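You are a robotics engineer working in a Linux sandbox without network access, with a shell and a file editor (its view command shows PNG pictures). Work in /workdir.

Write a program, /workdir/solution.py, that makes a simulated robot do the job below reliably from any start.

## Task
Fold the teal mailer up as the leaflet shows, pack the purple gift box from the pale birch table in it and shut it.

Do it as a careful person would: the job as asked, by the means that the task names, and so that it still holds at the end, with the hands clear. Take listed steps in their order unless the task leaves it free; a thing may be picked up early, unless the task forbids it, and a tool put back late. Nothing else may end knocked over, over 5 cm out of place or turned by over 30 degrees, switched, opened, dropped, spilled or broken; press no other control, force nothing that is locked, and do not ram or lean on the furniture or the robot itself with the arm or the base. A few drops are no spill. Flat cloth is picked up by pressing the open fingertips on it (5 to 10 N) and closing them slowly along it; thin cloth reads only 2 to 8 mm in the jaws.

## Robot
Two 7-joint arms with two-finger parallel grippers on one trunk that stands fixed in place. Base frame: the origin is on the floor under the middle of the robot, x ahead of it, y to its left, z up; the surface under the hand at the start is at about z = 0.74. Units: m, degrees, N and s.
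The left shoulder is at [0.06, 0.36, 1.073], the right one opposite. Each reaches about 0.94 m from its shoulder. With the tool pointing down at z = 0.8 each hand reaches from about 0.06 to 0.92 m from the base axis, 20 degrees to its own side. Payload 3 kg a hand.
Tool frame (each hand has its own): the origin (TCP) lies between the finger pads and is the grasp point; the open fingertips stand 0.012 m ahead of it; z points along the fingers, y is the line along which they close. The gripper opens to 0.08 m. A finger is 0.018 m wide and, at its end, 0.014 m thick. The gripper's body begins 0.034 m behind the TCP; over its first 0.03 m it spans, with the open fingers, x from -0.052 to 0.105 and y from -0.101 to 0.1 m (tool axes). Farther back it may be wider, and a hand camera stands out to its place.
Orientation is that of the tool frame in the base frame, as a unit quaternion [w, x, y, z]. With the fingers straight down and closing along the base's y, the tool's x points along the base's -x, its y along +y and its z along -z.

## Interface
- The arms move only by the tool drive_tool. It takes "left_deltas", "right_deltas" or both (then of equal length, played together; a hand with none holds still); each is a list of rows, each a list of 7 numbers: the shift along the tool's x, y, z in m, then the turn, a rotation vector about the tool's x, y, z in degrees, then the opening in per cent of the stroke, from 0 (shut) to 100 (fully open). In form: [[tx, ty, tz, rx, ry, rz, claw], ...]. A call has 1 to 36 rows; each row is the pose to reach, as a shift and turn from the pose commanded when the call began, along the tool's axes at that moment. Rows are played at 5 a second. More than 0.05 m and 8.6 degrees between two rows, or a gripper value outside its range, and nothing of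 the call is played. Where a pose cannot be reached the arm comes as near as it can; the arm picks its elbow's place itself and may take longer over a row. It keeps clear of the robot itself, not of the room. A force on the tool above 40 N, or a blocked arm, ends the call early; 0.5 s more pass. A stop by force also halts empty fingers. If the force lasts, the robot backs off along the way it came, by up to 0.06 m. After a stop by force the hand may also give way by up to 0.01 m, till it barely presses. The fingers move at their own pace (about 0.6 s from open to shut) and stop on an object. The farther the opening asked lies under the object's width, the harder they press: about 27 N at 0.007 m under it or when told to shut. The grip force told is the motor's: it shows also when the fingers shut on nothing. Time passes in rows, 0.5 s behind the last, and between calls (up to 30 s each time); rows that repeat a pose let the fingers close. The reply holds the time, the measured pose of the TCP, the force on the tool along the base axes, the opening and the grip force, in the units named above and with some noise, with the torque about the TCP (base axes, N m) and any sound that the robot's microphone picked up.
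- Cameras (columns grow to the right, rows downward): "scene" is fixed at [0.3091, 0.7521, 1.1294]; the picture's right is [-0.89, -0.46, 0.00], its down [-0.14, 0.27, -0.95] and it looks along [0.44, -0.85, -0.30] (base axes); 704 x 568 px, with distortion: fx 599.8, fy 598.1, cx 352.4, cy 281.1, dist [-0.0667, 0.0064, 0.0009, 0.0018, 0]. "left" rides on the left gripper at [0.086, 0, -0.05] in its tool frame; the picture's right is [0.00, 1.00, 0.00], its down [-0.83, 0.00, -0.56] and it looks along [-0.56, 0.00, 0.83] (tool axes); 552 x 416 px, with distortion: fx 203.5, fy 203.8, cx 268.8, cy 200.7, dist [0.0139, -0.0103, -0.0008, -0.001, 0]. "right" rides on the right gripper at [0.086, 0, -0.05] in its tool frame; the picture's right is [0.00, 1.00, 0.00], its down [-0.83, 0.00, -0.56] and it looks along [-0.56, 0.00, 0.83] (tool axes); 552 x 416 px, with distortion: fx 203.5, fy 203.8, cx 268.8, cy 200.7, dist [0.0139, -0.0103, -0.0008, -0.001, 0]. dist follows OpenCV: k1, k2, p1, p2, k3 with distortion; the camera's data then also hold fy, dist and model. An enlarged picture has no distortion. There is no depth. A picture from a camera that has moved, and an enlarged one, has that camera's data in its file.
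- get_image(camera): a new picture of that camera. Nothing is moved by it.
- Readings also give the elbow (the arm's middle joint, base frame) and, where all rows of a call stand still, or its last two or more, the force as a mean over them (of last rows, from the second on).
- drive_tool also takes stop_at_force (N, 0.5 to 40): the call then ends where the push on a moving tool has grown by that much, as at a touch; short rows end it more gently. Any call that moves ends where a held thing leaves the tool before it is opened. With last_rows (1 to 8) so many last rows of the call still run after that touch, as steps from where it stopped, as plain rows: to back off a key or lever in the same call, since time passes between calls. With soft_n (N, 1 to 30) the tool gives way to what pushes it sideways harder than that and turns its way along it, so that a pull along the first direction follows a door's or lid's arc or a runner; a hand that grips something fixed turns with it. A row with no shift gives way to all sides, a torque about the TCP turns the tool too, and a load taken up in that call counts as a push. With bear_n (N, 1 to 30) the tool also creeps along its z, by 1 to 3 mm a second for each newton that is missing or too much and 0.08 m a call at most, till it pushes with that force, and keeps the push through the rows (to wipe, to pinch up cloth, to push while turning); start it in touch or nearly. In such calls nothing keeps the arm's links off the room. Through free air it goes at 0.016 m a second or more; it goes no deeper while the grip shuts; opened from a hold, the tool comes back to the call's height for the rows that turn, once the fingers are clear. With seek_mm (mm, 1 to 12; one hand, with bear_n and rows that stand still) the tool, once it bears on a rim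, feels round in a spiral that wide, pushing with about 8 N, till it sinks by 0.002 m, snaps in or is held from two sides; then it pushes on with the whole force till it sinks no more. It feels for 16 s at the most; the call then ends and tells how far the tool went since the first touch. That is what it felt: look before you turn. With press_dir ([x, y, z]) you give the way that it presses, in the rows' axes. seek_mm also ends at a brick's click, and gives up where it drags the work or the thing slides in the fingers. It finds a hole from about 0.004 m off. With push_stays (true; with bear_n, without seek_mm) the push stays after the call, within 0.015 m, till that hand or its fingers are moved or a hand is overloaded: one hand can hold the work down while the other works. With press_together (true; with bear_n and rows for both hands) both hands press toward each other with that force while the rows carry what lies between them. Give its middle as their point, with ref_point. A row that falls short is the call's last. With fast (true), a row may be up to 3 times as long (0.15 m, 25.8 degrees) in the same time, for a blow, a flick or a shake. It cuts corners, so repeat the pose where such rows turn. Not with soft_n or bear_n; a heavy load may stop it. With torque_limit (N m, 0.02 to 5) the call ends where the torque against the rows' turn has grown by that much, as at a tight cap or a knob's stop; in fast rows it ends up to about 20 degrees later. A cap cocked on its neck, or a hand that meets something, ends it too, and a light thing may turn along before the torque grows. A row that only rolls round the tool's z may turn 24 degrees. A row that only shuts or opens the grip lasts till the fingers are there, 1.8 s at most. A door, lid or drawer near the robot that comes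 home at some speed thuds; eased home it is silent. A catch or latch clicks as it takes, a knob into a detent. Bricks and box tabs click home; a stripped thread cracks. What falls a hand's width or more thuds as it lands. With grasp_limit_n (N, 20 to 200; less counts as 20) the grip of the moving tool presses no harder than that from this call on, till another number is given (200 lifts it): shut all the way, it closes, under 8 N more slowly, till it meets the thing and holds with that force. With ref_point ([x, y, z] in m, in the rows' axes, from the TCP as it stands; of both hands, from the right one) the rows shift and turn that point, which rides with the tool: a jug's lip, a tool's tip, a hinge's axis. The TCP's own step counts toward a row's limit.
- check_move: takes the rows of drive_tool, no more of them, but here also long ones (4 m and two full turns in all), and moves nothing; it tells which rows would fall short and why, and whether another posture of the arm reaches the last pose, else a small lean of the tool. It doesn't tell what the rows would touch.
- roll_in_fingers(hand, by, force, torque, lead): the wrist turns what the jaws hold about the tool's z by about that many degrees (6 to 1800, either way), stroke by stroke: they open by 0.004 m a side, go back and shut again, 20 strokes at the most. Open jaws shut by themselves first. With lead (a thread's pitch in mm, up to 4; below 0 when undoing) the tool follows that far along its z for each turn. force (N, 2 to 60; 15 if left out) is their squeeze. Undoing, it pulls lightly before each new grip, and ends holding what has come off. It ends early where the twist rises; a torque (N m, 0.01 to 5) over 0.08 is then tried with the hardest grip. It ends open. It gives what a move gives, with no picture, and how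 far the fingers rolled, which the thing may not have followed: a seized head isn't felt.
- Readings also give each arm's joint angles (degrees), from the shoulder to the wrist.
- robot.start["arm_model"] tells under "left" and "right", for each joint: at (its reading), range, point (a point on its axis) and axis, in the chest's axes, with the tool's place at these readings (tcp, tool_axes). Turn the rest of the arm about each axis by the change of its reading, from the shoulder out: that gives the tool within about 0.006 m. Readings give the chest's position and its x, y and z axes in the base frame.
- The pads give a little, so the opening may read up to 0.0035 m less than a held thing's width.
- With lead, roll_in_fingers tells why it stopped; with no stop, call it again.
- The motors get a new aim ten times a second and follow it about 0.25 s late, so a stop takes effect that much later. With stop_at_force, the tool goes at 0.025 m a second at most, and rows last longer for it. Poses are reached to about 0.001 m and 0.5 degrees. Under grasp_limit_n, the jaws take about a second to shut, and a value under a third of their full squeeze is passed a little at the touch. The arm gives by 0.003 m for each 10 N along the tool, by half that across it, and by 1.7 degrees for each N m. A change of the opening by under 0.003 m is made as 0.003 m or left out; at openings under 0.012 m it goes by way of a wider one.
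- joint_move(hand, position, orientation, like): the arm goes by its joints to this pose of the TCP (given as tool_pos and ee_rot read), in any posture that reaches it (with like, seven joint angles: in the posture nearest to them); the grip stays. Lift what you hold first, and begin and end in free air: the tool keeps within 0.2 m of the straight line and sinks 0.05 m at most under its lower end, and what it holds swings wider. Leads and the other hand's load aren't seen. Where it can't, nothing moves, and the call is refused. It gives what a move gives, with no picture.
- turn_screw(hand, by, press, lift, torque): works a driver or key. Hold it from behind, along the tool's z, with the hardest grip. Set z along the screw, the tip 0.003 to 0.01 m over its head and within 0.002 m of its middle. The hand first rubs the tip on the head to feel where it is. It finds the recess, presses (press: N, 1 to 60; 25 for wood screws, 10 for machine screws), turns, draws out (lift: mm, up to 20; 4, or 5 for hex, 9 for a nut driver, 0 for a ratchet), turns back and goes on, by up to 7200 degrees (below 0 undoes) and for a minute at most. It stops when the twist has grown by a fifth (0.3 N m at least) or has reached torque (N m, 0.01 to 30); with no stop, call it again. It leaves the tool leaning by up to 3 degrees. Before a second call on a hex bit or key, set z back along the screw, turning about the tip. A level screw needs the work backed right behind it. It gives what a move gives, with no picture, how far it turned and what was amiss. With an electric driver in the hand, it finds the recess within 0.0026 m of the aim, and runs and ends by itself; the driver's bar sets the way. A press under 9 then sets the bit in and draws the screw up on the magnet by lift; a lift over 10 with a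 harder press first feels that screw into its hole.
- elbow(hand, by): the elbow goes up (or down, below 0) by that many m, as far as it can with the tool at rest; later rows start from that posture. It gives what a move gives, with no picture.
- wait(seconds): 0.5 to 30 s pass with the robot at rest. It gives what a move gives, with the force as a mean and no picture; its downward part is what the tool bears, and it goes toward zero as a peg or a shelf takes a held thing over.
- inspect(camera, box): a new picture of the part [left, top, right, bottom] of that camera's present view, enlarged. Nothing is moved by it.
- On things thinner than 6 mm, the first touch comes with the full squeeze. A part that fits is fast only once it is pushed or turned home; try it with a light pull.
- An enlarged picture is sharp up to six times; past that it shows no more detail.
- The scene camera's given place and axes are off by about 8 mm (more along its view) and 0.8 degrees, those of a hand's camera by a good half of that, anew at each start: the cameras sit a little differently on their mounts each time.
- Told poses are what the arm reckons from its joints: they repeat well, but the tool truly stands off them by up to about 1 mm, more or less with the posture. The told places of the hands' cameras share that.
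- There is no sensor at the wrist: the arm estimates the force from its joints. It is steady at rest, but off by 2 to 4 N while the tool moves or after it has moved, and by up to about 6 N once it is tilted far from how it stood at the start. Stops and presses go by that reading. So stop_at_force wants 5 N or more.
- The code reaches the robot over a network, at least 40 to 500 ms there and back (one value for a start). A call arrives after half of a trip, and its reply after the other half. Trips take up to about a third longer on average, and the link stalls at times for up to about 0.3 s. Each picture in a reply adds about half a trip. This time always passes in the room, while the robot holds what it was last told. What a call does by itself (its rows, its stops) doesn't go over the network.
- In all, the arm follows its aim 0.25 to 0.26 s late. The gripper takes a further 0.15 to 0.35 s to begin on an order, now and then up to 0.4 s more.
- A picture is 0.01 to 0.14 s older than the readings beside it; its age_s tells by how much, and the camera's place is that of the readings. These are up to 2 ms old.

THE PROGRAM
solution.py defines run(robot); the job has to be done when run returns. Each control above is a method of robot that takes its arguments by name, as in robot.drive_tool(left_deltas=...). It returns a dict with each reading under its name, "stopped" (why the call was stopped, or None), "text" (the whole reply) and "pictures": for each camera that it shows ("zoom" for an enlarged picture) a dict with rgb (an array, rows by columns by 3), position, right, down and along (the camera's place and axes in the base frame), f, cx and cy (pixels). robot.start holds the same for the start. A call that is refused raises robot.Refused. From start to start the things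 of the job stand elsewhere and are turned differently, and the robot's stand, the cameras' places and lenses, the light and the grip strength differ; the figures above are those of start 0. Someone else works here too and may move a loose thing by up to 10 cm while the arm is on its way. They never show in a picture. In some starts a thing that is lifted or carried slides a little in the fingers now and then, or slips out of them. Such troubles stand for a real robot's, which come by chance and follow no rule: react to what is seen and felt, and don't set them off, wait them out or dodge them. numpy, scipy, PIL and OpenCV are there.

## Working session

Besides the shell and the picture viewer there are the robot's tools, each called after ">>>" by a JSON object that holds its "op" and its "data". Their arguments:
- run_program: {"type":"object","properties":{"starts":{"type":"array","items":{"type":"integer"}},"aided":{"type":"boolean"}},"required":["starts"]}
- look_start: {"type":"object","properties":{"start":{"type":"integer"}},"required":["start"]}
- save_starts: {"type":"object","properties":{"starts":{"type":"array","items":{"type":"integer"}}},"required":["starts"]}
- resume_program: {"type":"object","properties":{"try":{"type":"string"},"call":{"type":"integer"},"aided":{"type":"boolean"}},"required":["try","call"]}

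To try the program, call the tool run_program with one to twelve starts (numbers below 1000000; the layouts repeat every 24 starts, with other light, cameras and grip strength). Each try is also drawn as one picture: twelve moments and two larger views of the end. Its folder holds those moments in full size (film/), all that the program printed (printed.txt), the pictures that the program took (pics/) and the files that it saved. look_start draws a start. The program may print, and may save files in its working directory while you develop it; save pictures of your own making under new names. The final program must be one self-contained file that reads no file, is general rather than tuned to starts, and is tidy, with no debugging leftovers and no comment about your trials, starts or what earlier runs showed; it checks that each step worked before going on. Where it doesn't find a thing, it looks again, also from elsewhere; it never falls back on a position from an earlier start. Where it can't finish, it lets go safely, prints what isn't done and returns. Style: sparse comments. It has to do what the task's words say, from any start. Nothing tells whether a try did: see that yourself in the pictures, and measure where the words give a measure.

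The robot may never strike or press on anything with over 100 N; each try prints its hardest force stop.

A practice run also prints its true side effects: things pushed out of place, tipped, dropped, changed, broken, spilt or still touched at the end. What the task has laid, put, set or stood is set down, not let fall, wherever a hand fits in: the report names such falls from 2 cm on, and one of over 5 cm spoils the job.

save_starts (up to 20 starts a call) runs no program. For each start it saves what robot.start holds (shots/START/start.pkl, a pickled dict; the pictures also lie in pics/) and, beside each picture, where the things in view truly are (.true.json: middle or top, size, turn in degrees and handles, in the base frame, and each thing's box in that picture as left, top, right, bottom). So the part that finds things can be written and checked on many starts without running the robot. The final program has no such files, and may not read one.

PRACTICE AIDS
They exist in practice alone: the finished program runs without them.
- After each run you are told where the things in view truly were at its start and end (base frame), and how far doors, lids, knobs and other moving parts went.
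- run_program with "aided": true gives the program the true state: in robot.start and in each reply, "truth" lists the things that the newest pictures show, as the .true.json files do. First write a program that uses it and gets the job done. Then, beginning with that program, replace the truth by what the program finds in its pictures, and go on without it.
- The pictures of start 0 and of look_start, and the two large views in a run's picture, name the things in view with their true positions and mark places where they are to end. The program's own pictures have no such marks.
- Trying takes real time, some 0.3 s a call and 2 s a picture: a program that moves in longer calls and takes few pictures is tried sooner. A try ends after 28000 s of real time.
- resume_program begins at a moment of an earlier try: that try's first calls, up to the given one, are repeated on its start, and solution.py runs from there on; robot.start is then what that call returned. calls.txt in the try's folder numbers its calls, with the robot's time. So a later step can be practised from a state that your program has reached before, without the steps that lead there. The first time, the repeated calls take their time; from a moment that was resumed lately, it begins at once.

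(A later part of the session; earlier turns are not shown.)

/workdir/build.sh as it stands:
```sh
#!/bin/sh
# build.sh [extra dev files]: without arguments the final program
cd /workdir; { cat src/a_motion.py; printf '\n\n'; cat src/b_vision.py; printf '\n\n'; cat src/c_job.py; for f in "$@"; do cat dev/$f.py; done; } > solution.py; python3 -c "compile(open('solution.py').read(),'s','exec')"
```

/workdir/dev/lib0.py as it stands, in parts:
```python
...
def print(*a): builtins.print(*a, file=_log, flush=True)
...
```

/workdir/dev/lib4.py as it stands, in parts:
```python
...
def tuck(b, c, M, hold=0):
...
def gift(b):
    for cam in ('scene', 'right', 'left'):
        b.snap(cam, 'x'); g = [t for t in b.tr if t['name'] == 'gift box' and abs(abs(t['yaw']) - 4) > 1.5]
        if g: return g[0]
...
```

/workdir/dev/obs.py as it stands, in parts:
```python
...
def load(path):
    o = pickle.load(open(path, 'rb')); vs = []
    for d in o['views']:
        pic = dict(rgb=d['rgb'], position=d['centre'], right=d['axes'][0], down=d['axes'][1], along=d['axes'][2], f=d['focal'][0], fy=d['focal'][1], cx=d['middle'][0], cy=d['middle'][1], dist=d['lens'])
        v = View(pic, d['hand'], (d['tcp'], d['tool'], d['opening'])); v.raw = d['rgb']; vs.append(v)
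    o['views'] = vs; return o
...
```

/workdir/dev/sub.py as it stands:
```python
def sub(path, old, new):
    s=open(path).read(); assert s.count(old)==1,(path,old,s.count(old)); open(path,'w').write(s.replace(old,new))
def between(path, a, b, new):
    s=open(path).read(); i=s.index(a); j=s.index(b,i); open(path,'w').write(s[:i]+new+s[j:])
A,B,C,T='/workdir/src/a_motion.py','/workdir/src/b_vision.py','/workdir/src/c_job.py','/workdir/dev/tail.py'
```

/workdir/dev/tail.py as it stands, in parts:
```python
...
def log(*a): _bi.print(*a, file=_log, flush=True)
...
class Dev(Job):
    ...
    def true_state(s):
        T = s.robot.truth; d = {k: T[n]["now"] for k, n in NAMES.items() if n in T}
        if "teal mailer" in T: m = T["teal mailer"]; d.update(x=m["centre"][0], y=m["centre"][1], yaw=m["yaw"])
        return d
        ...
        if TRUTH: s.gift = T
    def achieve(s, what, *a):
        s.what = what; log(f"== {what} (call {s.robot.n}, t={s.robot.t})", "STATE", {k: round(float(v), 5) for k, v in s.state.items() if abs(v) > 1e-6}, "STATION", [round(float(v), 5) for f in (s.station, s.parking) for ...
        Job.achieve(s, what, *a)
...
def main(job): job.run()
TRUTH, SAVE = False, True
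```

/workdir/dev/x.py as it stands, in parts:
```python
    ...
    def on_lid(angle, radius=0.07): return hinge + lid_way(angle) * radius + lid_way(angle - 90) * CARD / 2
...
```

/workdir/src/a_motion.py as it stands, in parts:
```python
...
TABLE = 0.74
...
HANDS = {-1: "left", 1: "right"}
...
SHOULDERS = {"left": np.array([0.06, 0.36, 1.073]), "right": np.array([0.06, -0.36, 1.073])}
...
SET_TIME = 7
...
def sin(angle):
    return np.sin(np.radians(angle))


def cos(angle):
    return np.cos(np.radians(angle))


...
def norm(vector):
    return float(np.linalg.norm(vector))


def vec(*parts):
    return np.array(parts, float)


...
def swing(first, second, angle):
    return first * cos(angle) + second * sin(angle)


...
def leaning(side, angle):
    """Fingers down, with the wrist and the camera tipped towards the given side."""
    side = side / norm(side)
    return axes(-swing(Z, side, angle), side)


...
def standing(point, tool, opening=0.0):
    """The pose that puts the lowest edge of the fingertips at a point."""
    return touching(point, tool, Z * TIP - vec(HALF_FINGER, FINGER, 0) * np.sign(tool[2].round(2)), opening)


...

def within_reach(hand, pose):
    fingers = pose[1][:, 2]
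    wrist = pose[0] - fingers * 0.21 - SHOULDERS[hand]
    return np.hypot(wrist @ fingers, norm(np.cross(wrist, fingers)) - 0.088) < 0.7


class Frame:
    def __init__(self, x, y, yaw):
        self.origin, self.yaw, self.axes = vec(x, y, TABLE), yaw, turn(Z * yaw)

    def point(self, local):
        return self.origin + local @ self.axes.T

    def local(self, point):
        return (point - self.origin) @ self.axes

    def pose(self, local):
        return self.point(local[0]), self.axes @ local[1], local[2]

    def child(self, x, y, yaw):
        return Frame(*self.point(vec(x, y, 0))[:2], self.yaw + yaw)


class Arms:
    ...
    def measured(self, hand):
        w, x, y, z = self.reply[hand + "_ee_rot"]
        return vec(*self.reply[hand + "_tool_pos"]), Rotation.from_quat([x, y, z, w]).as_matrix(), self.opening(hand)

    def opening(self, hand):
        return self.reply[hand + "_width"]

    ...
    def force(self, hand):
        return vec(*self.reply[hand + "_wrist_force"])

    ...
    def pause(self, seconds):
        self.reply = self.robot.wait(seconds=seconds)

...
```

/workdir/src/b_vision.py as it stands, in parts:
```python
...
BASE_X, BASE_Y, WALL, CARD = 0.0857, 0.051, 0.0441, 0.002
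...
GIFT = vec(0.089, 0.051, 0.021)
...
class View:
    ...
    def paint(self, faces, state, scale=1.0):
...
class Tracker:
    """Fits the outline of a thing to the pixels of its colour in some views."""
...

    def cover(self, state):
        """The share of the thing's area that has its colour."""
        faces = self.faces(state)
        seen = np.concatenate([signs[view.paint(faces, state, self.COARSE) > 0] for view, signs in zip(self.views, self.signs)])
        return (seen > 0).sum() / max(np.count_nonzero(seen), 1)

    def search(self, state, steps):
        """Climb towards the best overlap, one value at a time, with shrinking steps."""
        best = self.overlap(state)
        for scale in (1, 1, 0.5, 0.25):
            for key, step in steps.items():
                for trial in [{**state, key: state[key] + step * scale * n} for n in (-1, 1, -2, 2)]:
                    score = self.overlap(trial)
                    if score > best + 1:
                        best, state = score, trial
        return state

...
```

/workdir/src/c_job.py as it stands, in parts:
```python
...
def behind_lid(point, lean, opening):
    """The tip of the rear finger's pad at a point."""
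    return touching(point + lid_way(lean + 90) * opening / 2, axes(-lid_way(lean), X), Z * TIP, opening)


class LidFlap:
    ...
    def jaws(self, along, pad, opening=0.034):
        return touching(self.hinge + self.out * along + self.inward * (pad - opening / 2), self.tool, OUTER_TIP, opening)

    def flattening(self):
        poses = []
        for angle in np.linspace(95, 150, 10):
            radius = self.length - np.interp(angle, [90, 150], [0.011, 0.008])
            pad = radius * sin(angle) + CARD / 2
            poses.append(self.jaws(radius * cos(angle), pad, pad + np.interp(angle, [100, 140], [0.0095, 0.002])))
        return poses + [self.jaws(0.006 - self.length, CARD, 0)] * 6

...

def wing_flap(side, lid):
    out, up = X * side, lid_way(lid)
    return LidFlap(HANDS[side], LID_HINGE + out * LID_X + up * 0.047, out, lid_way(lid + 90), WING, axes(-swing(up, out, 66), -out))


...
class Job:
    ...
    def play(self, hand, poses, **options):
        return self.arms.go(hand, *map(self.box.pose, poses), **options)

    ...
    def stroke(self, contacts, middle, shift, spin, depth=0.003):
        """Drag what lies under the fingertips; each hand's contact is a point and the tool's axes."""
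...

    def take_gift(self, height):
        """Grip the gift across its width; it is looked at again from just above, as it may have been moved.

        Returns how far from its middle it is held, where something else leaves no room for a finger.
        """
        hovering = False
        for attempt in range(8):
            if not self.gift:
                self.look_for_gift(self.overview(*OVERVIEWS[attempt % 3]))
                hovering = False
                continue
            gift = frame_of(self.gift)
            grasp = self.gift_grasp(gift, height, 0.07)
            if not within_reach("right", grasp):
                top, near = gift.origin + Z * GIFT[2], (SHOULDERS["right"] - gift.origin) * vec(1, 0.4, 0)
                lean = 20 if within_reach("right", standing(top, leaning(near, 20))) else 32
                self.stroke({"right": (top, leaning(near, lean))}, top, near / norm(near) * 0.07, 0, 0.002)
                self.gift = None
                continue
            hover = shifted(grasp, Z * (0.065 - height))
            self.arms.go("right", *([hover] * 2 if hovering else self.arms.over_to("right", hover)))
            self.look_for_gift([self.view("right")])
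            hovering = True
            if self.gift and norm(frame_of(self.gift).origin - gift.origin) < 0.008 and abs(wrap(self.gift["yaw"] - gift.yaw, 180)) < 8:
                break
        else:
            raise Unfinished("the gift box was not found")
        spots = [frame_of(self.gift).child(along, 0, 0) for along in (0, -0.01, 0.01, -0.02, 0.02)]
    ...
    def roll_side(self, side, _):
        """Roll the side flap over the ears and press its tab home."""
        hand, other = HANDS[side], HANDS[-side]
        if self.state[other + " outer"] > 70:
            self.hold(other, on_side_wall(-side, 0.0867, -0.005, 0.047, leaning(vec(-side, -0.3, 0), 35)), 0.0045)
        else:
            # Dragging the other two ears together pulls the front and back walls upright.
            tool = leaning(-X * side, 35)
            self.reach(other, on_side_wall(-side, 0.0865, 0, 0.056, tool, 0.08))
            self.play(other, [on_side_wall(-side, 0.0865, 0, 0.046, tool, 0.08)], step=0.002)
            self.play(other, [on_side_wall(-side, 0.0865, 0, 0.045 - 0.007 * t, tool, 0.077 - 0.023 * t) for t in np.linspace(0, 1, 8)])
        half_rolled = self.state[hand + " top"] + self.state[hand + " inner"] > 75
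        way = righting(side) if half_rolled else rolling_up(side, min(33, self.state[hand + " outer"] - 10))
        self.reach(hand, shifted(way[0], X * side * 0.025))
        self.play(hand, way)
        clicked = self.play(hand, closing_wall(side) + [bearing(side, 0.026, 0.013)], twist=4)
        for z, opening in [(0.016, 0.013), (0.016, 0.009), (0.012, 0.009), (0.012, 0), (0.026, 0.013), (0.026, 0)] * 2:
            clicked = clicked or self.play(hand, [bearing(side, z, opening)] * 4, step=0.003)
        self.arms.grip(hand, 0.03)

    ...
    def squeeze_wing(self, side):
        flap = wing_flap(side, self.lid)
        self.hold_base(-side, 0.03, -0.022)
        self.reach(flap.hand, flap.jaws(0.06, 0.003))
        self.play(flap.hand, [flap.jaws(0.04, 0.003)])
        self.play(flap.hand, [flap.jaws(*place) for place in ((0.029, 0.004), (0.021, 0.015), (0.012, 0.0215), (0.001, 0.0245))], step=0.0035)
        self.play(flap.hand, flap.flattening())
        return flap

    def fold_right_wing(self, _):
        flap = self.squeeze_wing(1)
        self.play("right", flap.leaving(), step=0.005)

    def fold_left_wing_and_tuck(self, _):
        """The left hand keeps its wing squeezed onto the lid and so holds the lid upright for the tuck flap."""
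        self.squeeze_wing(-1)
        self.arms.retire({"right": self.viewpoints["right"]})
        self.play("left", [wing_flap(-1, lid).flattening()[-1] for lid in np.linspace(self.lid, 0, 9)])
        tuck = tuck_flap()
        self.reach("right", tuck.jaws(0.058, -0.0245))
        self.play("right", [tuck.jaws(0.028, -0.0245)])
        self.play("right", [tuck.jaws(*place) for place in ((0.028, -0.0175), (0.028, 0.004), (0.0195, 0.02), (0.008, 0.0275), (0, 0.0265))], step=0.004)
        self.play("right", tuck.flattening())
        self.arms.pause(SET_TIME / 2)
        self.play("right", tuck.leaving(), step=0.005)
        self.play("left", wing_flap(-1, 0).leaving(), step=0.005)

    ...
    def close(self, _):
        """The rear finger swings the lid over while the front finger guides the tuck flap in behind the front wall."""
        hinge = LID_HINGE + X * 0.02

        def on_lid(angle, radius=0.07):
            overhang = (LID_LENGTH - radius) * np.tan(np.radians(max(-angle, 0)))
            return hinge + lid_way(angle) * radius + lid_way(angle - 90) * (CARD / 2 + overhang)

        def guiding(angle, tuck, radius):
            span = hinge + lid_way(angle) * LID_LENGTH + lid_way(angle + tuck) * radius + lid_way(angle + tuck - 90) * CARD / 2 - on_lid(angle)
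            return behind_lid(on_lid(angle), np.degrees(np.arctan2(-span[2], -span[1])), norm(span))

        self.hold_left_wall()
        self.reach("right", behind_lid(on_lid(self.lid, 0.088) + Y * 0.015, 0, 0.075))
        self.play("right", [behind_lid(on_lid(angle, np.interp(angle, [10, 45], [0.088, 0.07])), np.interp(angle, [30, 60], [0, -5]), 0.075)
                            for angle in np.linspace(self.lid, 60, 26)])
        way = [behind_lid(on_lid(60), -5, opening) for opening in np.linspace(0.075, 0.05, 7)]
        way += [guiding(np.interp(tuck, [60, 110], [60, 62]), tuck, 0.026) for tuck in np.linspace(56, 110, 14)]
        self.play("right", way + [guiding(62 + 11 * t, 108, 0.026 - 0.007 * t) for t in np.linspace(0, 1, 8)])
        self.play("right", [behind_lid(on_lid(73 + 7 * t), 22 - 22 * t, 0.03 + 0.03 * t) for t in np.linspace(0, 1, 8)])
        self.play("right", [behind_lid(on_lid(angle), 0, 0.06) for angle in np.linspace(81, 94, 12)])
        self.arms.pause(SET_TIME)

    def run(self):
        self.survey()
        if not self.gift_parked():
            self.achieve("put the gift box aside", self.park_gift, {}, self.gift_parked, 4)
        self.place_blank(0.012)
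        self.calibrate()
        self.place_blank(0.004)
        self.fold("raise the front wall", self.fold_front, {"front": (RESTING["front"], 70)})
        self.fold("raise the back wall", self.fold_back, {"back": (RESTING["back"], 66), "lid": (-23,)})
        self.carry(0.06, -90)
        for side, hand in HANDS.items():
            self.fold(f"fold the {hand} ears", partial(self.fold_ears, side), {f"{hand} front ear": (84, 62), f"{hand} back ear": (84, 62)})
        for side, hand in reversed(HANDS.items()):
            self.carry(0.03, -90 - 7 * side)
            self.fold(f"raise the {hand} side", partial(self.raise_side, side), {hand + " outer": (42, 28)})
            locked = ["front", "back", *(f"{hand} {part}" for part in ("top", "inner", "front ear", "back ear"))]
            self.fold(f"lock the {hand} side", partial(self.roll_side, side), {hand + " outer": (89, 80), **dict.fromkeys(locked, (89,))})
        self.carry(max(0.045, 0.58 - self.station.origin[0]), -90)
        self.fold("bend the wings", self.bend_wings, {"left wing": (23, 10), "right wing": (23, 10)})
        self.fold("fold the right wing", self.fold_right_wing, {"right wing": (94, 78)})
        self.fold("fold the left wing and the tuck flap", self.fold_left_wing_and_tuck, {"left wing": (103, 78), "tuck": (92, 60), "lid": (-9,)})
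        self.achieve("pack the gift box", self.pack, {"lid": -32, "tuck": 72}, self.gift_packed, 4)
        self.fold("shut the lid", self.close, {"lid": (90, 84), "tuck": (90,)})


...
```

```bash
cd /workdir; grep -E 'probe|click' runs/067*/log.txt
```

```text
   probe pressed t=766.6 F=[-1.5 -2.9  5.7] z=0.0550 fr=89.2 ba=91.5 li=90.9 tu=93.4 lw=103.2 rw=95.6 at [0.674, -0.014, -89.0]
   probe press 96 0.07 t=771.3 F=[-3.2 -2.4  8.9] z=0.0548 fr=89.4 li=91.5 tu=92.1 lw=103.2 rw=95.6 at [0.674, -0.014, -89.0]
   probe    let up to 80 t=774.5 F=[-1.4 -0.5 -0.9] z=0.0698 fr=89.4 ba=91.1 li=83.7 tu=95.0 lw=103.2 rw=95.6 at [0.674, -0.014, -89.0]
   probe press 99 0.07 t=779.2 F=[-6.5 -5.7 15.6] z=0.0544 fr=89.4 li=91.5 tu=92.2 lw=103.2 rw=95.6 at [0.674, -0.014, -89.0]
   probe    let up to 80 t=782.5 F=[-0.2  0.5 -0.7] z=0.0699 fr=89.4 ba=91.1 li=78.9 tu=98.1 lw=103.2 rw=95.6 at [0.674, -0.014, -89.0]
   probe press 96 0.09 t=787.1 F=[-4.6 -3.4 10.7] z=0.0537 fr=89.4 ba=91.0 li=91.5 tu=92.2 lw=103.2 rw=95.6 at [0.674, -0.014, -90.0]
   probe    let up to 80 t=790.4 F=[-1.2  0.1 -1.6] z=0.0729 fr=89.4 ba=90.9 li=79.3 tu=97.8 lw=103.2 rw=95.6 at [0.674, -0.014, -90.0]
   probe press 99 0.09 t=795.1 F=[-8.2 -6.7 20.1] z=0.0534 fr=89.4 ba=91.0 li=91.5 tu=92.2 lw=103.2 rw=95.6 at [0.674, -0.014, -90.0]
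   probe    let up to 80 t=798.5 F=[-0.7 -0.9 -2.3] z=0.0727 fr=89.4 ba=91.1 li=79.0 tu=98.0 lw=103.2 rw=95.6 at [0.674, -0.014, -90.0]
   probe press 94 0.04 t=803.3 F=[-2.9 -1.6  3.7] z=0.0567 fr=89.5 ba=90.3 li=91.5 tu=92.5 lw=103.2 rw=95.6 at [0.676, -0.014, -88.0]
   probe    let up to 80 t=806.6 F=[-1.1 -0.4 -0.7] z=0.0645 fr=89.5 ba=90.5 li=84.9 tu=93.9 lw=103.2 rw=95.6 at [0.676, -0.014, -88.0]
```

```bash
cd /workdir; cat > tmp/ed.py <<'EOF'
exec(open('/workdir/dev/sub.py').read())
between(C, "    def flattening(self):", "def wing_flap", '''    def bending(self, most):
        poses = []
        for angle in np.linspace(95, most, 10):
            radius = self.length - np.interp(angle, [90, 150], [0.011, 0.008])
            pad = radius * sin(angle) + CARD / 2
            poses.append(self.jaws(radius * cos(angle), pad, pad + np.interp(angle, [100, 140], [0.0095, 0.002])))
        return poses

    def flattened(self):
        return self.jaws(0.006 - self.length, CARD, 0)

    def leaving(self, along):
        return [self.jaws(along, 0.037, 0.04), self.jaws(along + 0.02, 0.046, 0.048), self.jaws(0.035, 0.046, 0.048)]


''')
sub(C, "        self.play(flap.hand, flap.flattening())\n", "        self.play(flap.hand, flap.bending(150) + [flap.flattened()] * 6)\n")
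sub(C, 'self.play("right", flap.leaving(), step=0.005)', 'self.play("right", flap.leaving(-0.029), step=0.005)')
sub(C, "wing_flap(-1, lid).flattening()[-1]", "wing_flap(-1, lid).flattened()")
sub(C, '''        self.play("right", tuck.flattening())
        self.arms.pause(SET_TIME / 2)
        self.play("right", tuck.leaving(), step=0.005)
        self.play("left", wing_flap(-1, 0).leaving(), step=0.005)''', '''        self.play("right", tuck.bending(122))
        self.arms.pause(SET_TIME / 2)
        self.play("right", tuck.leaving(-0.016), step=0.005)
        self.play("left", wing_flap(-1, 0).leaving(-0.029), step=0.005)''')
sub(C, '''        """The left hand keeps its wing squeezed onto the lid and so holds the lid upright for the tuck flap."""''',
 '''        """The left hand keeps its wing squeezed onto the lid and so holds the lid upright for the tuck flap.

        That flap is left some spring, with which it will press on the front wall and keep the lid shut.
        """''')
sub(C, '"tuck": (92, 60), "lid": (-9,)', '"tuck": (72, 48), "lid": (-9,)')
sub(C, '{"lid": -32, "tuck": 72}', '{"lid": -32, "tuck": 54}')
between(C, '''        self.play("right", [behind_lid(on_lid(angle, np.interp''', '''        self.play("right", way + [guiding(62''', '''        self.play("right", [behind_lid(on_lid(angle, np.interp(angle, [10, 45], [0.088, 0.07])), np.interp(angle, [30, 60], [0, -14]), 0.075)
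                            for angle in np.linspace(self.lid, 60, 26)])
        way = [guiding(60, 35, 0.026)] * 4 + [guiding(np.interp(tuck, [60, 110], [60, 62]), tuck, 0.026) for tuck in np.linspace(35, 110, 19)]
''')
sub(C, "[(0.016, 0.013), (0.016, 0.009), (0.012, 0.009), (0.012, 0), (0.026, 0.013), (0.026, 0)] * 2", "[(0.026, 0.008), (0.012, 0.008), (0.012, 0), (0.012, 0.0095), (0.026, 0.013), (0.026, 0), (0.011, 0), (0.011, 0.0095), (0.026, 0.013)] * 2")
between(C, '''                top, near = gift.origin + Z * GIFT[2]''', '''                self.gift = None
                continue
            hover''', '''                self.drag_gift(gift)
''')
sub(C, "    def take_gift(self, height):", '''    def drag_gift(self, gift):
        """Draw a gift that lies too far off towards the right arm, by the near part of its top."""
        contacts = []
        for hand in reversed(HANDS.values()):
            near = (SHOULDERS[hand] - gift.origin) * (X + Y)
            top = gift.point(np.clip(gift.local(gift.origin + near * 0.03), 0.012 - GIFT / 2, GIFT / 2 - 0.012) * (X + Y) + Z * GIFT[2])
            contacts += [(max(stretch(hand, standing(top, leaning(near, lean))), 0.69), hand, top, leaning(near, lean)) for lean in (20, 32)]
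        _, hand, top, tool = min(contacts, key=lambda contact: contact[0])
        way = (SHOULDERS["right"] - gift.origin) * vec(1, 0.5, 0)
        self.stroke({hand: (top, tool)}, top, way / norm(way) * 0.07, 0, 0.002)

    def take_gift(self, height):''')
between(A, "def within_reach(hand, pose):", "class Frame", '''def stretch(hand, pose):
    """How far the wrist is from the shoulder in a pose."""
    fingers = pose[1][:, 2]
    wrist = pose[0] - fingers * 0.21 - SHOULDERS[hand]
    return np.hypot(wrist @ fingers, norm(np.cross(wrist, fingers)) - 0.088)


def within_reach(hand, pose):
    return stretch(hand, pose) < 0.7


''')
between(B, "    def cover(self, state):", "    def search(", '''    def cover(self, state):
        """The share of the thing's area that has its colour, apart from lettering."""
        faces = self.faces(state)
        seen = np.concatenate([cv2.morphologyEx(signs, cv2.MORPH_CLOSE, np.ones((5, 5)))[view.paint(faces, state, self.COARSE) > 0]
                               for view, signs in zip(self.views, self.signs)])
        return (seen > 0).sum() / max(np.count_nonzero(seen), 1)

''')
sub(T, "    def achieve(s, what, *a):", '''    def play(s, hand, poses, **o):
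        r = Job.play(s, hand, poses, **o)
        if PROBE and s.what.startswith("lock") and hand in s.what and abs(poses[-1][1][1, 2]) > 0.3:
            s.robot.truth.clear(); s.robot.get_image(camera=hand); T = s.true_state()
            if hand + " inner" not in T or hand + " top" not in T: s.robot.get_image(camera="scene"); T = s.true_state()
            o, t, i = (T.get(f"{hand} {k}", np.nan) for k in ("outer", "top", "inner"))
            e = swing(X, Z, o) * 44.1 + swing(X, Z, o + t) * 4.7 + swing(X, Z, o + t + i) * 43.1 + Z
            log(f"   probe {hand[0]} z={poses[-1][0][2]} o={poses[-1][2]} {'CLICK' * r} F={s.arms.force(hand)} z={s.arms.measured(hand)[0][2]-TABLE:.4f} w={s.arms.opening(hand)} o/t/i={o}/{t}/{i} end=({e[0]:.1f},{e[2]:.1f}) fr={T.get('front')} ba={T.get('back')}")
        return r
    def achieve(s, what, *a):''')
sub(T, "TRUTH, SAVE = False, True", "TRUTH, SAVE, PROBE = False, True, True")
EOF
python3 tmp/ed.py; ./build.sh tail; cat dev/t_fit.py; cat dev/obs.py
```

```text
exec(open('/workdir/dev/obs.py').read().split("if __name__")[0])
ims=[]
for a in sys.argv[1:]:
    r,n=a.split(':'); o=load(f'/workdir/runs/{r}/obs{int(n):02d}.pkl')
    for v in o['views']:
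        im=overlay(v,mailer_faces,o['got'],1.2); T={**o['got'],**o['truth']}
        cs,_=cv2.findContours(v.paint(mailer_faces(T),T),cv2.RETR_LIST,cv2.CHAIN_APPROX_NONE); cv2.drawContours(im,cs,-1,(255,0,255),1)
        ims.append(im)
    for v in o['views']:
        s=tealness(v.rgb); ims.append(np.uint8(np.dstack([np.clip(-s*1500,0,255),np.clip(s*1500,0,255),0*s])))
sheet(ims,2,780)
import sys, pickle, glob, time, warnings
warnings.simplefilter('ignore')
exec(open('/workdir/src/a_motion.py').read() + '\n' + open('/workdir/src/b_vision.py').read() + '\n' + open('/workdir/src/c_job.py').read())
from PIL import Image
def load(path):
    o = pickle.load(open(path, 'rb')); vs = []
    for d in o['views']:
        pic = dict(rgb=d['rgb'], position=d['centre'], right=d['axes'][0], down=d['axes'][1], along=d['axes'][2], f=d['focal'][0], fy=d['focal'][1], cx=d['middle'][0], cy=d['middle'][1], dist=d['lens'])
        v = View(pic, d['hand'], (d['tcp'], d['tool'], d['opening'])); v.raw = d['rgb']; vs.append(v)
    o['views'] = vs; return o
def overlay(v, faces, state, gain=1.0, col=(255, 255, 0)):
    im = np.ascontiguousarray(np.clip(v.raw * gain, 0, 255).astype(np.uint8))
    if state:
        cs, _ = cv2.findContours(v.paint(faces(state), state), cv2.RETR_LIST, cv2.CHAIN_APPROX_NONE); cv2.drawContours(im, cs, -1, col, 1)
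    return im
def sheet(ims, cols=4, w=400):
    ims = [cv2.resize(i, (w, w * 416 // 552), interpolation=cv2.INTER_AREA) for i in ims]; ims += [0 * ims[0]] * (-len(ims) % cols)
    Image.fromarray(np.vstack([np.hstack(ims[i:i + cols]) for i in range(0, len(ims), cols)])).save('/workdir/tmp/m.png')
def abbr(k): return "".join(w[0] for w in k.split()) if " " in k else k[:2]
if __name__ == '__main__':
    ims = []
    for a in sys.argv[3:]:
        r, ns = a.split(':')
        for n in ns.split(','):
            o = load(glob.glob(f'/workdir/runs/{r}*/obs{int(n):02d}.pkl')[0] if '_' not in r else f'/workdir/runs/{r}/obs{int(n):02d}.pkl')
            for v in o['views']:
                ims.append(overlay(v, gift_faces, o['gift']) if o['kind'] == 'gift' else overlay(v, mailer_faces, o['got'], 1.2))
    sheet(ims, int(sys.argv[1]), int(sys.argv[2]))
```

```bash
cd /workdir; cat > tmp/t.py <<'EOF'
exec(open('/workdir/dev/obs.py').read().split("if __name__")[0])
for r,ns in (('065_start8',(13,15,20,27,29,31,32,33)),('065_start11',(30,32))):
    for n in ns:
        o=load(f'/workdir/runs/{r}/obs{n:02d}.pkl'); t=Tracker(mailer_faces,mailerness,o['views'][:2]); T={**o['got'],**o['truth']}
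        print(r,n,'%.2f'%t.cover(T), 'shifted', *['%.2f'%t.cover({**T,k:T[k]+d}) for k,d in (('x',0.01),('y',0.01),('x',0.025),('y',0.025),('yaw',15))])
EOF
python3 tmp/t.py; timeout 500 python3 dev/dry.py 0.48 0.0 tuck shut 'right wing'
```

```text
065_start8 13 0.96 shifted 0.94 0.93 0.90 0.84 0.82
065_start8 15 0.96 shifted 0.92 0.93 0.84 0.87 0.81
065_start8 20 0.96 shifted 0.91 0.93 0.81 0.85 0.83
065_start8 27 0.91 shifted 0.85 0.90 0.72 0.82 0.82
065_start8 29 0.93 shifted 0.87 0.90 0.76 0.81 0.83
065_start8 31 0.93 shifted 0.86 0.91 0.72 0.85 0.81
065_start8 32 0.94 shifted 0.86 0.91 0.74 0.84 0.82
065_start8 33 0.94 shifted 0.86 0.90 0.75 0.83 0.82
065_start11 30 0.93 shifted 0.88 0.89 0.76 0.81 0.83
065_start11 32 0.92 shifted 0.85 0.89 0.73 0.83 0.81
fold the right wing        n=130 hh=4(90pilot/f-tip) yel=22(r52body) table=15(l22f+)
fold the left wing and the n=210 hh=8(154cam/blk) table=15(r22f+)
shut the lid               n=123 table=23(l18cam)
```

>>> {"op": "run_program", "data": {"starts": [10,2,3,4], "aided": true}}

```text
start 10: the program ran to its end; ended at 709 s after 313 calls; force stops 2, the hardest at 50 N; side effects: none; picture: runs/068_start10/film.png
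truly, at the start (base frame, m): teal mailer middle [0.663, 0.238, 0.741], turned -52.0 degrees; gift box middle [0.815, -0.001, 0.75], turned -89.0 degrees; teal mailer inside top [0.666, 0.24, 0.742], turned -52.0 degrees; gift box middle [0.74, -0.18, 0.75], turned 3.0 degrees; teal mailer left front ear middle [0.542, 0.278, 0.741], turned to -0.0 degrees (shut 90.0, open 0.0); teal mailer left inner wall middle [0.568, 0.362, 0.741], turned to 0.0 degrees (shut 90.0, open 0.0); teal mailer left wall top middle [0.582, 0.343, 0.741], turned to 0.0 degrees (shut 90.0, open 0.0); teal mailer left outer wall middle [0.597, 0.324, 0.741], turned to -0.0 degrees (shut 90.0, open 0.0); teal mailer left back ear middle [0.655, 0.365, 0.741], turned to 0.0 degrees (shut 90.0, open 0.0); teal mailer front wall middle [0.605, 0.194, 0.741], turned to 0.0 degrees (shut 90.0, open 0.0); teal mailer right front ear middle [0.67, 0.111, 0.741], turned to -0.0 degrees (shut 90.0, open 0.0); teal mailer right inner wall middle [0.758, 0.114, 0.741], turned to 0.0 degrees (shut 90.0, open 0.0); teal mailer right wall top middle [0.743, 0.133, 0.741], turned to 0.0 degrees (shut 90.0, open 0.0); teal mailer left lid wing middle [0.723, 0.402, 0.741], turned to 0.0 degrees (shut 90.0, open 0.0); teal mailer back wall middle [0.721, 0.283, 0.741], turned to -0.0 degrees (shut 90.0, open 0.0); teal mailer right outer wall middle [0.729, 0.153, 0.741], turned to -0.0 degrees (shut 90.0, open 0.0)
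truly, at the end (base frame, m): teal mailer middle [0.609, 0.093, 0.741], turned -78.0 degrees; gift box middle [0.61, 0.091, 0.752], turned -78.0 degrees; teal mailer inside top [0.613, 0.093, 0.742], turned -78.0 degrees; teal mailer right wall top middle [0.626, 0.011, 0.785], turned to 86.6 degrees (shut 90.0, open 0.0); teal mailer left wall top middle [0.592, 0.175, 0.785], turned to 86.6 degrees (shut 90.0, open 0.0); teal mailer right outer wall middle [0.626, 0.008, 0.763], turned to 89.4 degrees (shut 90.0, open 0.0); teal mailer right lid wing middle [0.623, 0.017, 0.767], turned to 90.9 degrees (shut 90.0, open 0.0); teal mailer right inner wall middle [0.625, 0.013, 0.764], turned to 92.5 degrees (shut 90.0, open 0.0); teal mailer left outer wall middle [0.592, 0.177, 0.763], turned to 89.4 degrees (shut 90.0, open 0.0); teal mailer left inner wall middle [0.593, 0.172, 0.764], turned to 92.4 degrees (shut 90.0, open 0.0); teal mailer left lid wing middle [0.593, 0.165, 0.768], turned to 103.4 degrees (shut 90.0, open 0.0); gift box middle [0.74, -0.18, 0.75], turned 3.0 degrees; teal mailer lid middle [0.609, 0.093, 0.783], turned to 91.3 degrees (shut 90.0, open 0.0); teal mailer front wall middle [0.559, 0.082, 0.763], turned to 89.3 degrees (shut 90.0, open 0.0); teal mailer tuck flap middle [0.561, 0.083, 0.762], turned to 88.0 degrees (shut 90.0, open 0.0); gift box middle [0.74, 0.5, 0.75], turned 5.0 degrees
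truly, parts that move: teal mailer left front ear turns from 90 (shut) to 0 (open) degrees: -0 at the start, -8.5 to 145.1 on the way, 89.4 at the end; teal mailer left inner wall turns from 90 (shut) to 0 (open) degrees: 0 at the start, 0 to 93.3 on the way, 92.4 at the end; teal mailer left wall top turns from 90 (shut) to 0 (open) degrees: 0 at the start, -0.2 to 99.2 on the way, 86.6 at the end; teal mailer left outer wall turns from 90 (shut) to 0 (open) degrees: -0 at the start, -0 to 90.5 on the way, 89.4 at the end; teal mailer left back ear turns from 90 (shut) to 0 (open) degrees: 0 at the start, 0 to 142.8 on the way, 89.4 at the end; teal mailer front wall turns from 90 (shut) to 0 (open) degrees: 0 at the start, 0 to 141.5 on the way, 89.3 at the end; teal mailer right front ear turns from 90 (shut) to 0 (open) degrees: -0 at the start, -8.5 to 145.1 on the way, 89.4 at the end; teal mailer right inner wall turns from 90 (shut) to 0 (open) degrees: 0 at the start, 0 to 100.6 on the way, 92.5 at the end
Setback while trying to fold the right wing: stopped in row 13 (left hand): the force on the tool passed its limit at 40 N (the readings are from after the stop); the commanded pose is now the measured one
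Setback while trying to fold the left wing and the tuck flap: stopped in row 17 (right hand): the force on the tool passed its limit at 50 N (the readings are from after the stop); the commanded pose is now the measured one
Done 313 707.3

start 2: the program ran to its end; ended at 732 s after 309 calls; force stops 0; side effects: none; picture: runs/068_start2/film.png
truly, at the start (base frame, m): teal mailer middle [0.643, 0.185, 0.741], turned -90.0 degrees; gift box middle [0.714, -0.098, 0.75], turned -50.0 degrees; teal mailer inside top [0.647, 0.185, 0.742], turned -90.0 degrees; teal mailer left wall top middle [0.643, 0.318, 0.741], turned to 0.0 degrees (shut 90.0, open 0.0); teal mailer left outer wall middle [0.643, 0.293, 0.741], turned to -0.0 degrees (shut 90.0, open 0.0); teal mailer left front ear middle [0.571, 0.29, 0.741], turned to -0.0 degrees (shut 90.0, open 0.0); teal mailer left inner wall middle [0.643, 0.341, 0.741], turned to 0.0 degrees (shut 90.0, open 0.0); teal mailer left back ear middle [0.714, 0.291, 0.741], turned to 0.0 degrees (shut 90.0, open 0.0); teal mailer front wall middle [0.57, 0.185, 0.741], turned to 0.0 degrees (shut 90.0, open 0.0); gift box middle [0.69, 0.45, 0.75], turned 5.0 degrees; teal mailer back wall middle [0.716, 0.185, 0.741], turned to -0.0 degrees (shut 90.0, open 0.0); teal mailer left lid wing middle [0.79, 0.279, 0.741], turned to 0.0 degrees (shut 90.0, open 0.0); teal mailer right front ear middle [0.572, 0.08, 0.741], turned to -0.0 degrees (shut 90.0, open 0.0); teal mailer right inner wall middle [0.643, 0.029, 0.741], turned to 0.0 degrees (shut 90.0, open 0.0); teal mailer right wall top middle [0.643, 0.053, 0.741], turned to 0.0 degrees (shut 90.0, open 0.0); teal mailer lid middle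 [0.788, 0.186, 0.741], turned to -0.0 degrees (shut 90.0, open 0.0)
truly, at the end (base frame, m): teal mailer middle [0.583, -0.007, 0.741], turned -86.0 degrees; gift box middle [0.584, -0.007, 0.752], turned -86.0 degrees; teal mailer inside top [0.587, -0.007, 0.742], turned -86.0 degrees; teal mailer right wall top middle [0.59, -0.091, 0.785], turned to 89.7 degrees (shut 90.0, open 0.0); teal mailer left wall top middle [0.577, 0.076, 0.785], turned to 90.5 degrees (shut 90.0, open 0.0); teal mailer right outer wall middle [0.59, -0.093, 0.763], turned to 89.4 degrees (shut 90.0, open 0.0); teal mailer right lid wing middle [0.588, -0.083, 0.767], turned to 94.9 degrees (shut 90.0, open 0.0); teal mailer right inner wall middle [0.589, -0.088, 0.764], turned to 89.3 degrees (shut 90.0, open 0.0); teal mailer left outer wall middle [0.577, 0.079, 0.763], turned to 89.4 degrees (shut 90.0, open 0.0); teal mailer left inner wall middle [0.577, 0.074, 0.764], turned to 88.5 degrees (shut 90.0, open 0.0); teal mailer left lid wing middle [0.576, 0.066, 0.768], turned to 103.2 degrees (shut 90.0, open 0.0); gift box middle [0.69, -0.23, 0.75], turned 3.0 degrees; teal mailer lid middle [0.584, -0.007, 0.783], turned to 91.3 degrees (shut 90.0, open 0.0); teal mailer front wall middle [0.532, -0.011, 0.763], turned to 89.4 degrees (shut 90.0, open 0.0); teal mailer tuck flap middle [0.534, -0.011, 0.762], turned to 88.1 degrees (shut 90.0, open 0.0); teal mailer back wall middle [0.634, -0.003, 0.763], turned to 91.1 degrees (shut 90.0, open 0.0)
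truly, parts that move: teal mailer left wall top turns from 90 (shut) to 0 (open) degrees: 0 at the start, -0.2 to 99.5 on the way, 90.5 at the end; teal mailer left outer wall turns from 90 (shut) to 0 (open) degrees: -0 at the start, -0 to 89.9 on the way, 89.4 at the end; teal mailer left front ear turns from 90 (shut) to 0 (open) degrees: -0 at the start, -8.4 to 144.9 on the way, 89.4 at the end; teal mailer left inner wall turns from 90 (shut) to 0 (open) degrees: 0 at the start, 0 to 103.2 on the way, 88.5 at the end; teal mailer left back ear turns from 90 (shut) to 0 (open) degrees: 0 at the start, -0.2 to 141.2 on the way, 89.4 at the end; teal mailer front wall turns from 90 (shut) to 0 (open) degrees: 0 at the start, 0 to 141.5 on the way, 89.4 at the end; teal mailer back wall turns from 90 (shut) to 0 (open) degrees: -0 at the start, -0 to 137.1 on the way, 91.1 at the end; teal mailer left lid wing turns from 90 (shut) to 0 (open) degrees: 0 at the start, -10.6 to 172 on the way, 103.2 at the end
Done 309 730.1

start 3: the program ran to its end; ended at 680 s after 302 calls; force stops 0; side effects: none; picture: runs/068_start3/film.png
truly, at the start (base frame, m): teal mailer middle [0.704, 0.171, 0.741], turned 41.0 degrees; gift box middle [0.688, -0.11, 0.75], turned 160.0 degrees; teal mailer inside top [0.701, 0.174, 0.742], turned 41.0 degrees; gift box middle [0.74, -0.28, 0.75], turned 3.0 degrees; teal mailer tuck flap middle [0.565, 0.333, 0.741], turned to -0.0 degrees (shut 90.0, open 0.0); teal mailer left front ear middle [0.671, 0.048, 0.741], turned to -0.0 degrees (shut 90.0, open 0.0); teal mailer lid middle [0.609, 0.281, 0.741], turned to -0.0 degrees (shut 90.0, open 0.0); teal mailer left lid wing middle [0.537, 0.222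, 0.741], turned to 0.0 degrees (shut 90.0, open 0.0); teal mailer left inner wall middle [0.585, 0.069, 0.741], turned to 0.0 degrees (shut 90.0, open 0.0); teal mailer right lid wing middle [0.678, 0.344, 0.741], turned to 0.0 degrees (shut 90.0, open 0.0); teal mailer left wall top middle [0.603, 0.085, 0.741], turned to 0.0 degrees (shut 90.0, open 0.0); teal mailer left outer wall middle [0.622, 0.101, 0.741], turned to -0.0 degrees (shut 90.0, open 0.0); teal mailer back wall middle [0.656, 0.226, 0.741], turned to -0.0 degrees (shut 90.0, open 0.0); gift box middle [0.74, 0.4, 0.75], turned 5.0 degrees; teal mailer left back ear middle [0.578, 0.157, 0.741], turned to 0.0 degrees (shut 90.0, open 0.0); teal mailer front wall middle [0.751, 0.116, 0.741], turned to 0.0 degrees (shut 90.0, open 0.0)
truly, at the end (base frame, m): teal mailer middle [0.587, -0.008, 0.741], turned -84.0 degrees; gift box middle [0.588, -0.01, 0.752], turned 96.0 degrees; teal mailer inside top [0.591, -0.008, 0.742], turned -84.0 degrees; teal mailer right wall top middle [0.596, -0.091, 0.785], turned to 88.8 degrees (shut 90.0, open 0.0); teal mailer left wall top middle [0.578, 0.075, 0.785], turned to 94.7 degrees (shut 90.0, open 0.0); teal mailer right front ear middle [0.566, -0.094, 0.762], turned to 89.4 degrees (shut 90.0, open 0.0); teal mailer right outer wall middle [0.596, -0.094, 0.763], turned to 89.4 degrees (shut 90.0, open 0.0); teal mailer right lid wing middle [0.594, -0.084, 0.767], turned to 94.1 degrees (shut 90.0, open 0.0); teal mailer right inner wall middle [0.596, -0.088, 0.764], turned to 90.2 degrees (shut 90.0, open 0.0); teal mailer left outer wall middle [0.578, 0.078, 0.763], turned to 89.4 degrees (shut 90.0, open 0.0); teal mailer left inner wall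 middle [0.578, 0.072, 0.763], turned to 84.3 degrees (shut 90.0, open 0.0); teal mailer left lid wing middle [0.578, 0.065, 0.768], turned to 103.4 degrees (shut 90.0, open 0.0); gift box middle [0.74, -0.28, 0.75], turned 3.0 degrees; teal mailer lid middle [0.587, -0.008, 0.783], turned to 91.5 degrees (shut 90.0, open 0.0); teal mailer front wall middle [0.536, -0.013, 0.763], turned to 89.4 degrees (shut 90.0, open 0.0); teal mailer tuck flap middle [0.538, -0.013, 0.762], turned to 87.9 degrees (shut 90.0, open 0.0)
truly, parts that move: teal mailer tuck flap turns from 90 (shut) to 0 (open) degrees: -0 at the start, -0 to 119.8 on the way, 87.9 at the end; teal mailer left front ear turns from 90 (shut) to 0 (open) degrees: -0 at the start, -7.7 to 146.2 on the way, 89.4 at the end; teal mailer lid turns from 90 (shut) to 0 (open) degrees: -0 at the start, -65.3 to 91.5 on the way, 91.5 at the end; teal mailer left lid wing turns from 90 (shut) to 0 (open) degrees: 0 at the start, -9 to 172 on the way, 103.4 at the end; teal mailer left inner wall turns from 90 (shut) to 0 (open) degrees: 0 at the start, 0 to 103.5 on the way, 84.3 at the end; teal mailer right lid wing turns from 90 (shut) to 0 (open) degrees: 0 at the start, -0.4 to 172 on the way, 94.1 at the end; teal mailer left wall top turns from 90 (shut) to 0 (open) degrees: 0 at the start, -0.2 to 100.4 on the way, 94.7 at the end; teal mailer left outer wall turns from 90 (shut) to 0 (open) degrees: -0 at the start, -0 to 90.7 on the way, 89.4 at the end
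Done 302 678.1

start 4: the program ran to its end; ended at 673 s after 293 calls; force stops 0; side effects: none; picture: runs/068_start4/film.png
truly, at the start (base frame, m): teal mailer middle [0.682, 0.096, 0.741], turned -35.0 degrees; gift box middle [0.699, -0.107, 0.75], turned -55.0 degrees; teal mailer inside top [0.684, 0.1, 0.742], turned -35.0 degrees; gift box middle [0.69, -0.28, 0.75], turned 3.0 degrees; teal mailer right front ear middle [0.728, -0.022, 0.741], turned to -0.0 degrees (shut 90.0, open 0.0); teal mailer left lid wing middle [0.689, 0.271, 0.741], turned to 0.0 degrees (shut 90.0, open 0.0); teal mailer left back ear middle [0.636, 0.215, 0.741], turned to 0.0 degrees (shut 90.0, open 0.0); gift box middle [0.69, 0.4, 0.75], turned 5.0 degrees; teal mailer front wall middle [0.641, 0.036, 0.741], turned to 0.0 degrees (shut 90.0, open 0.0); teal mailer left inner wall middle [0.553, 0.185, 0.741], turned to 0.0 degrees (shut 90.0, open 0.0); teal mailer left wall top middle [0.573, 0.171, 0.741], turned to 0.0 degrees (shut 90.0, open 0.0); teal mailer left outer wall middle [0.593, 0.158, 0.741], turned to -0.0 degrees (shut 90.0, open 0.0); teal mailer right outer wall middle [0.771, 0.035, 0.741], turned to -0.0 degrees (shut 90.0, open 0.0); teal mailer lid middle [0.764, 0.216, 0.741], turned to -0.0 degrees (shut 90.0, open 0.0); teal mailer right wall top middle [0.791, 0.021, 0.741], turned to 0.0 degrees (shut 90.0, open 0.0); teal mailer right inner wall middle [0.81, 0.008, 0.741], turned to 0.0 degrees (shut 90.0, open 0.0)
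truly, at the end (base frame, m): teal mailer middle [0.579, -0.007, 0.741], turned -88.0 degrees; gift box middle [0.581, -0.009, 0.752], turned -88.0 degrees; teal mailer inside top [0.583, -0.007, 0.742], turned -88.0 degrees; teal mailer right wall top middle [0.582, -0.091, 0.785], turned to 87.3 degrees (shut 90.0, open 0.0); teal mailer left wall top middle [0.576, 0.076, 0.785], turned to 90.0 degrees (shut 90.0, open 0.0); teal mailer right outer wall middle [0.582, -0.093, 0.763], turned to 89.4 degrees (shut 90.0, open 0.0); teal mailer right lid wing middle [0.58, -0.084, 0.767], turned to 94.4 degrees (shut 90.0, open 0.0); teal mailer right inner wall middle [0.582, -0.088, 0.764], turned to 91.8 degrees (shut 90.0, open 0.0); teal mailer left outer wall middle [0.576, 0.079, 0.763], turned to 89.4 degrees (shut 90.0, open 0.0); teal mailer left inner wall middle [0.576, 0.074, 0.764], turned to 89.1 degrees (shut 90.0, open 0.0); teal mailer left lid wing middle [0.575, 0.066, 0.768], turned to 103.4 degrees (shut 90.0, open 0.0); gift box middle [0.69, -0.28, 0.75], turned 3.0 degrees; teal mailer lid middle [0.58, -0.007, 0.783], turned to 91.1 degrees (shut 90.0, open 0.0); teal mailer front wall middle [0.528, -0.009, 0.763], turned to 89.3 degrees (shut 90.0, open 0.0); gift box middle [0.69, 0.4, 0.75], turned 5.0 degrees; teal mailer tuck flap middle [0.53, -0.009, 0.762], turned to 88.3 degrees (shut 90.0, open 0.0)
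truly, parts that move: teal mailer right front ear turns from 90 (shut) to 0 (open) degrees: -0 at the start, -9.3 to 146.8 on the way, 89.4 at the end; teal mailer left lid wing turns from 90 (shut) to 0 (open) degrees: 0 at the start, -12.7 to 172 on the way, 103.4 at the end; teal mailer left back ear turns from 90 (shut) to 0 (open) degrees: 0 at the start, 0 to 141.7 on the way, 89.4 at the end; teal mailer front wall turns from 90 (shut) to 0 (open) degrees: 0 at the start, 0 to 141.9 on the way, 89.3 at the end; teal mailer left inner wall turns from 90 (shut) to 0 (open) degrees: 0 at the start, 0 to 103.8 on the way, 89.1 at the end; teal mailer left wall top turns from 90 (shut) to 0 (open) degrees: 0 at the start, -0.2 to 99.9 on the way, 90 at the end; teal mailer left outer wall turns from 90 (shut) to 0 (open) degrees: -0 at the start, -0 to 90.5 on the way, 89.4 at the end; teal mailer right outer wall turns from 90 (shut) to 0 (open) degrees: -0 at the start, -0 to 90.5 on the way, 89.4 at the end
Done 293 671.7
```

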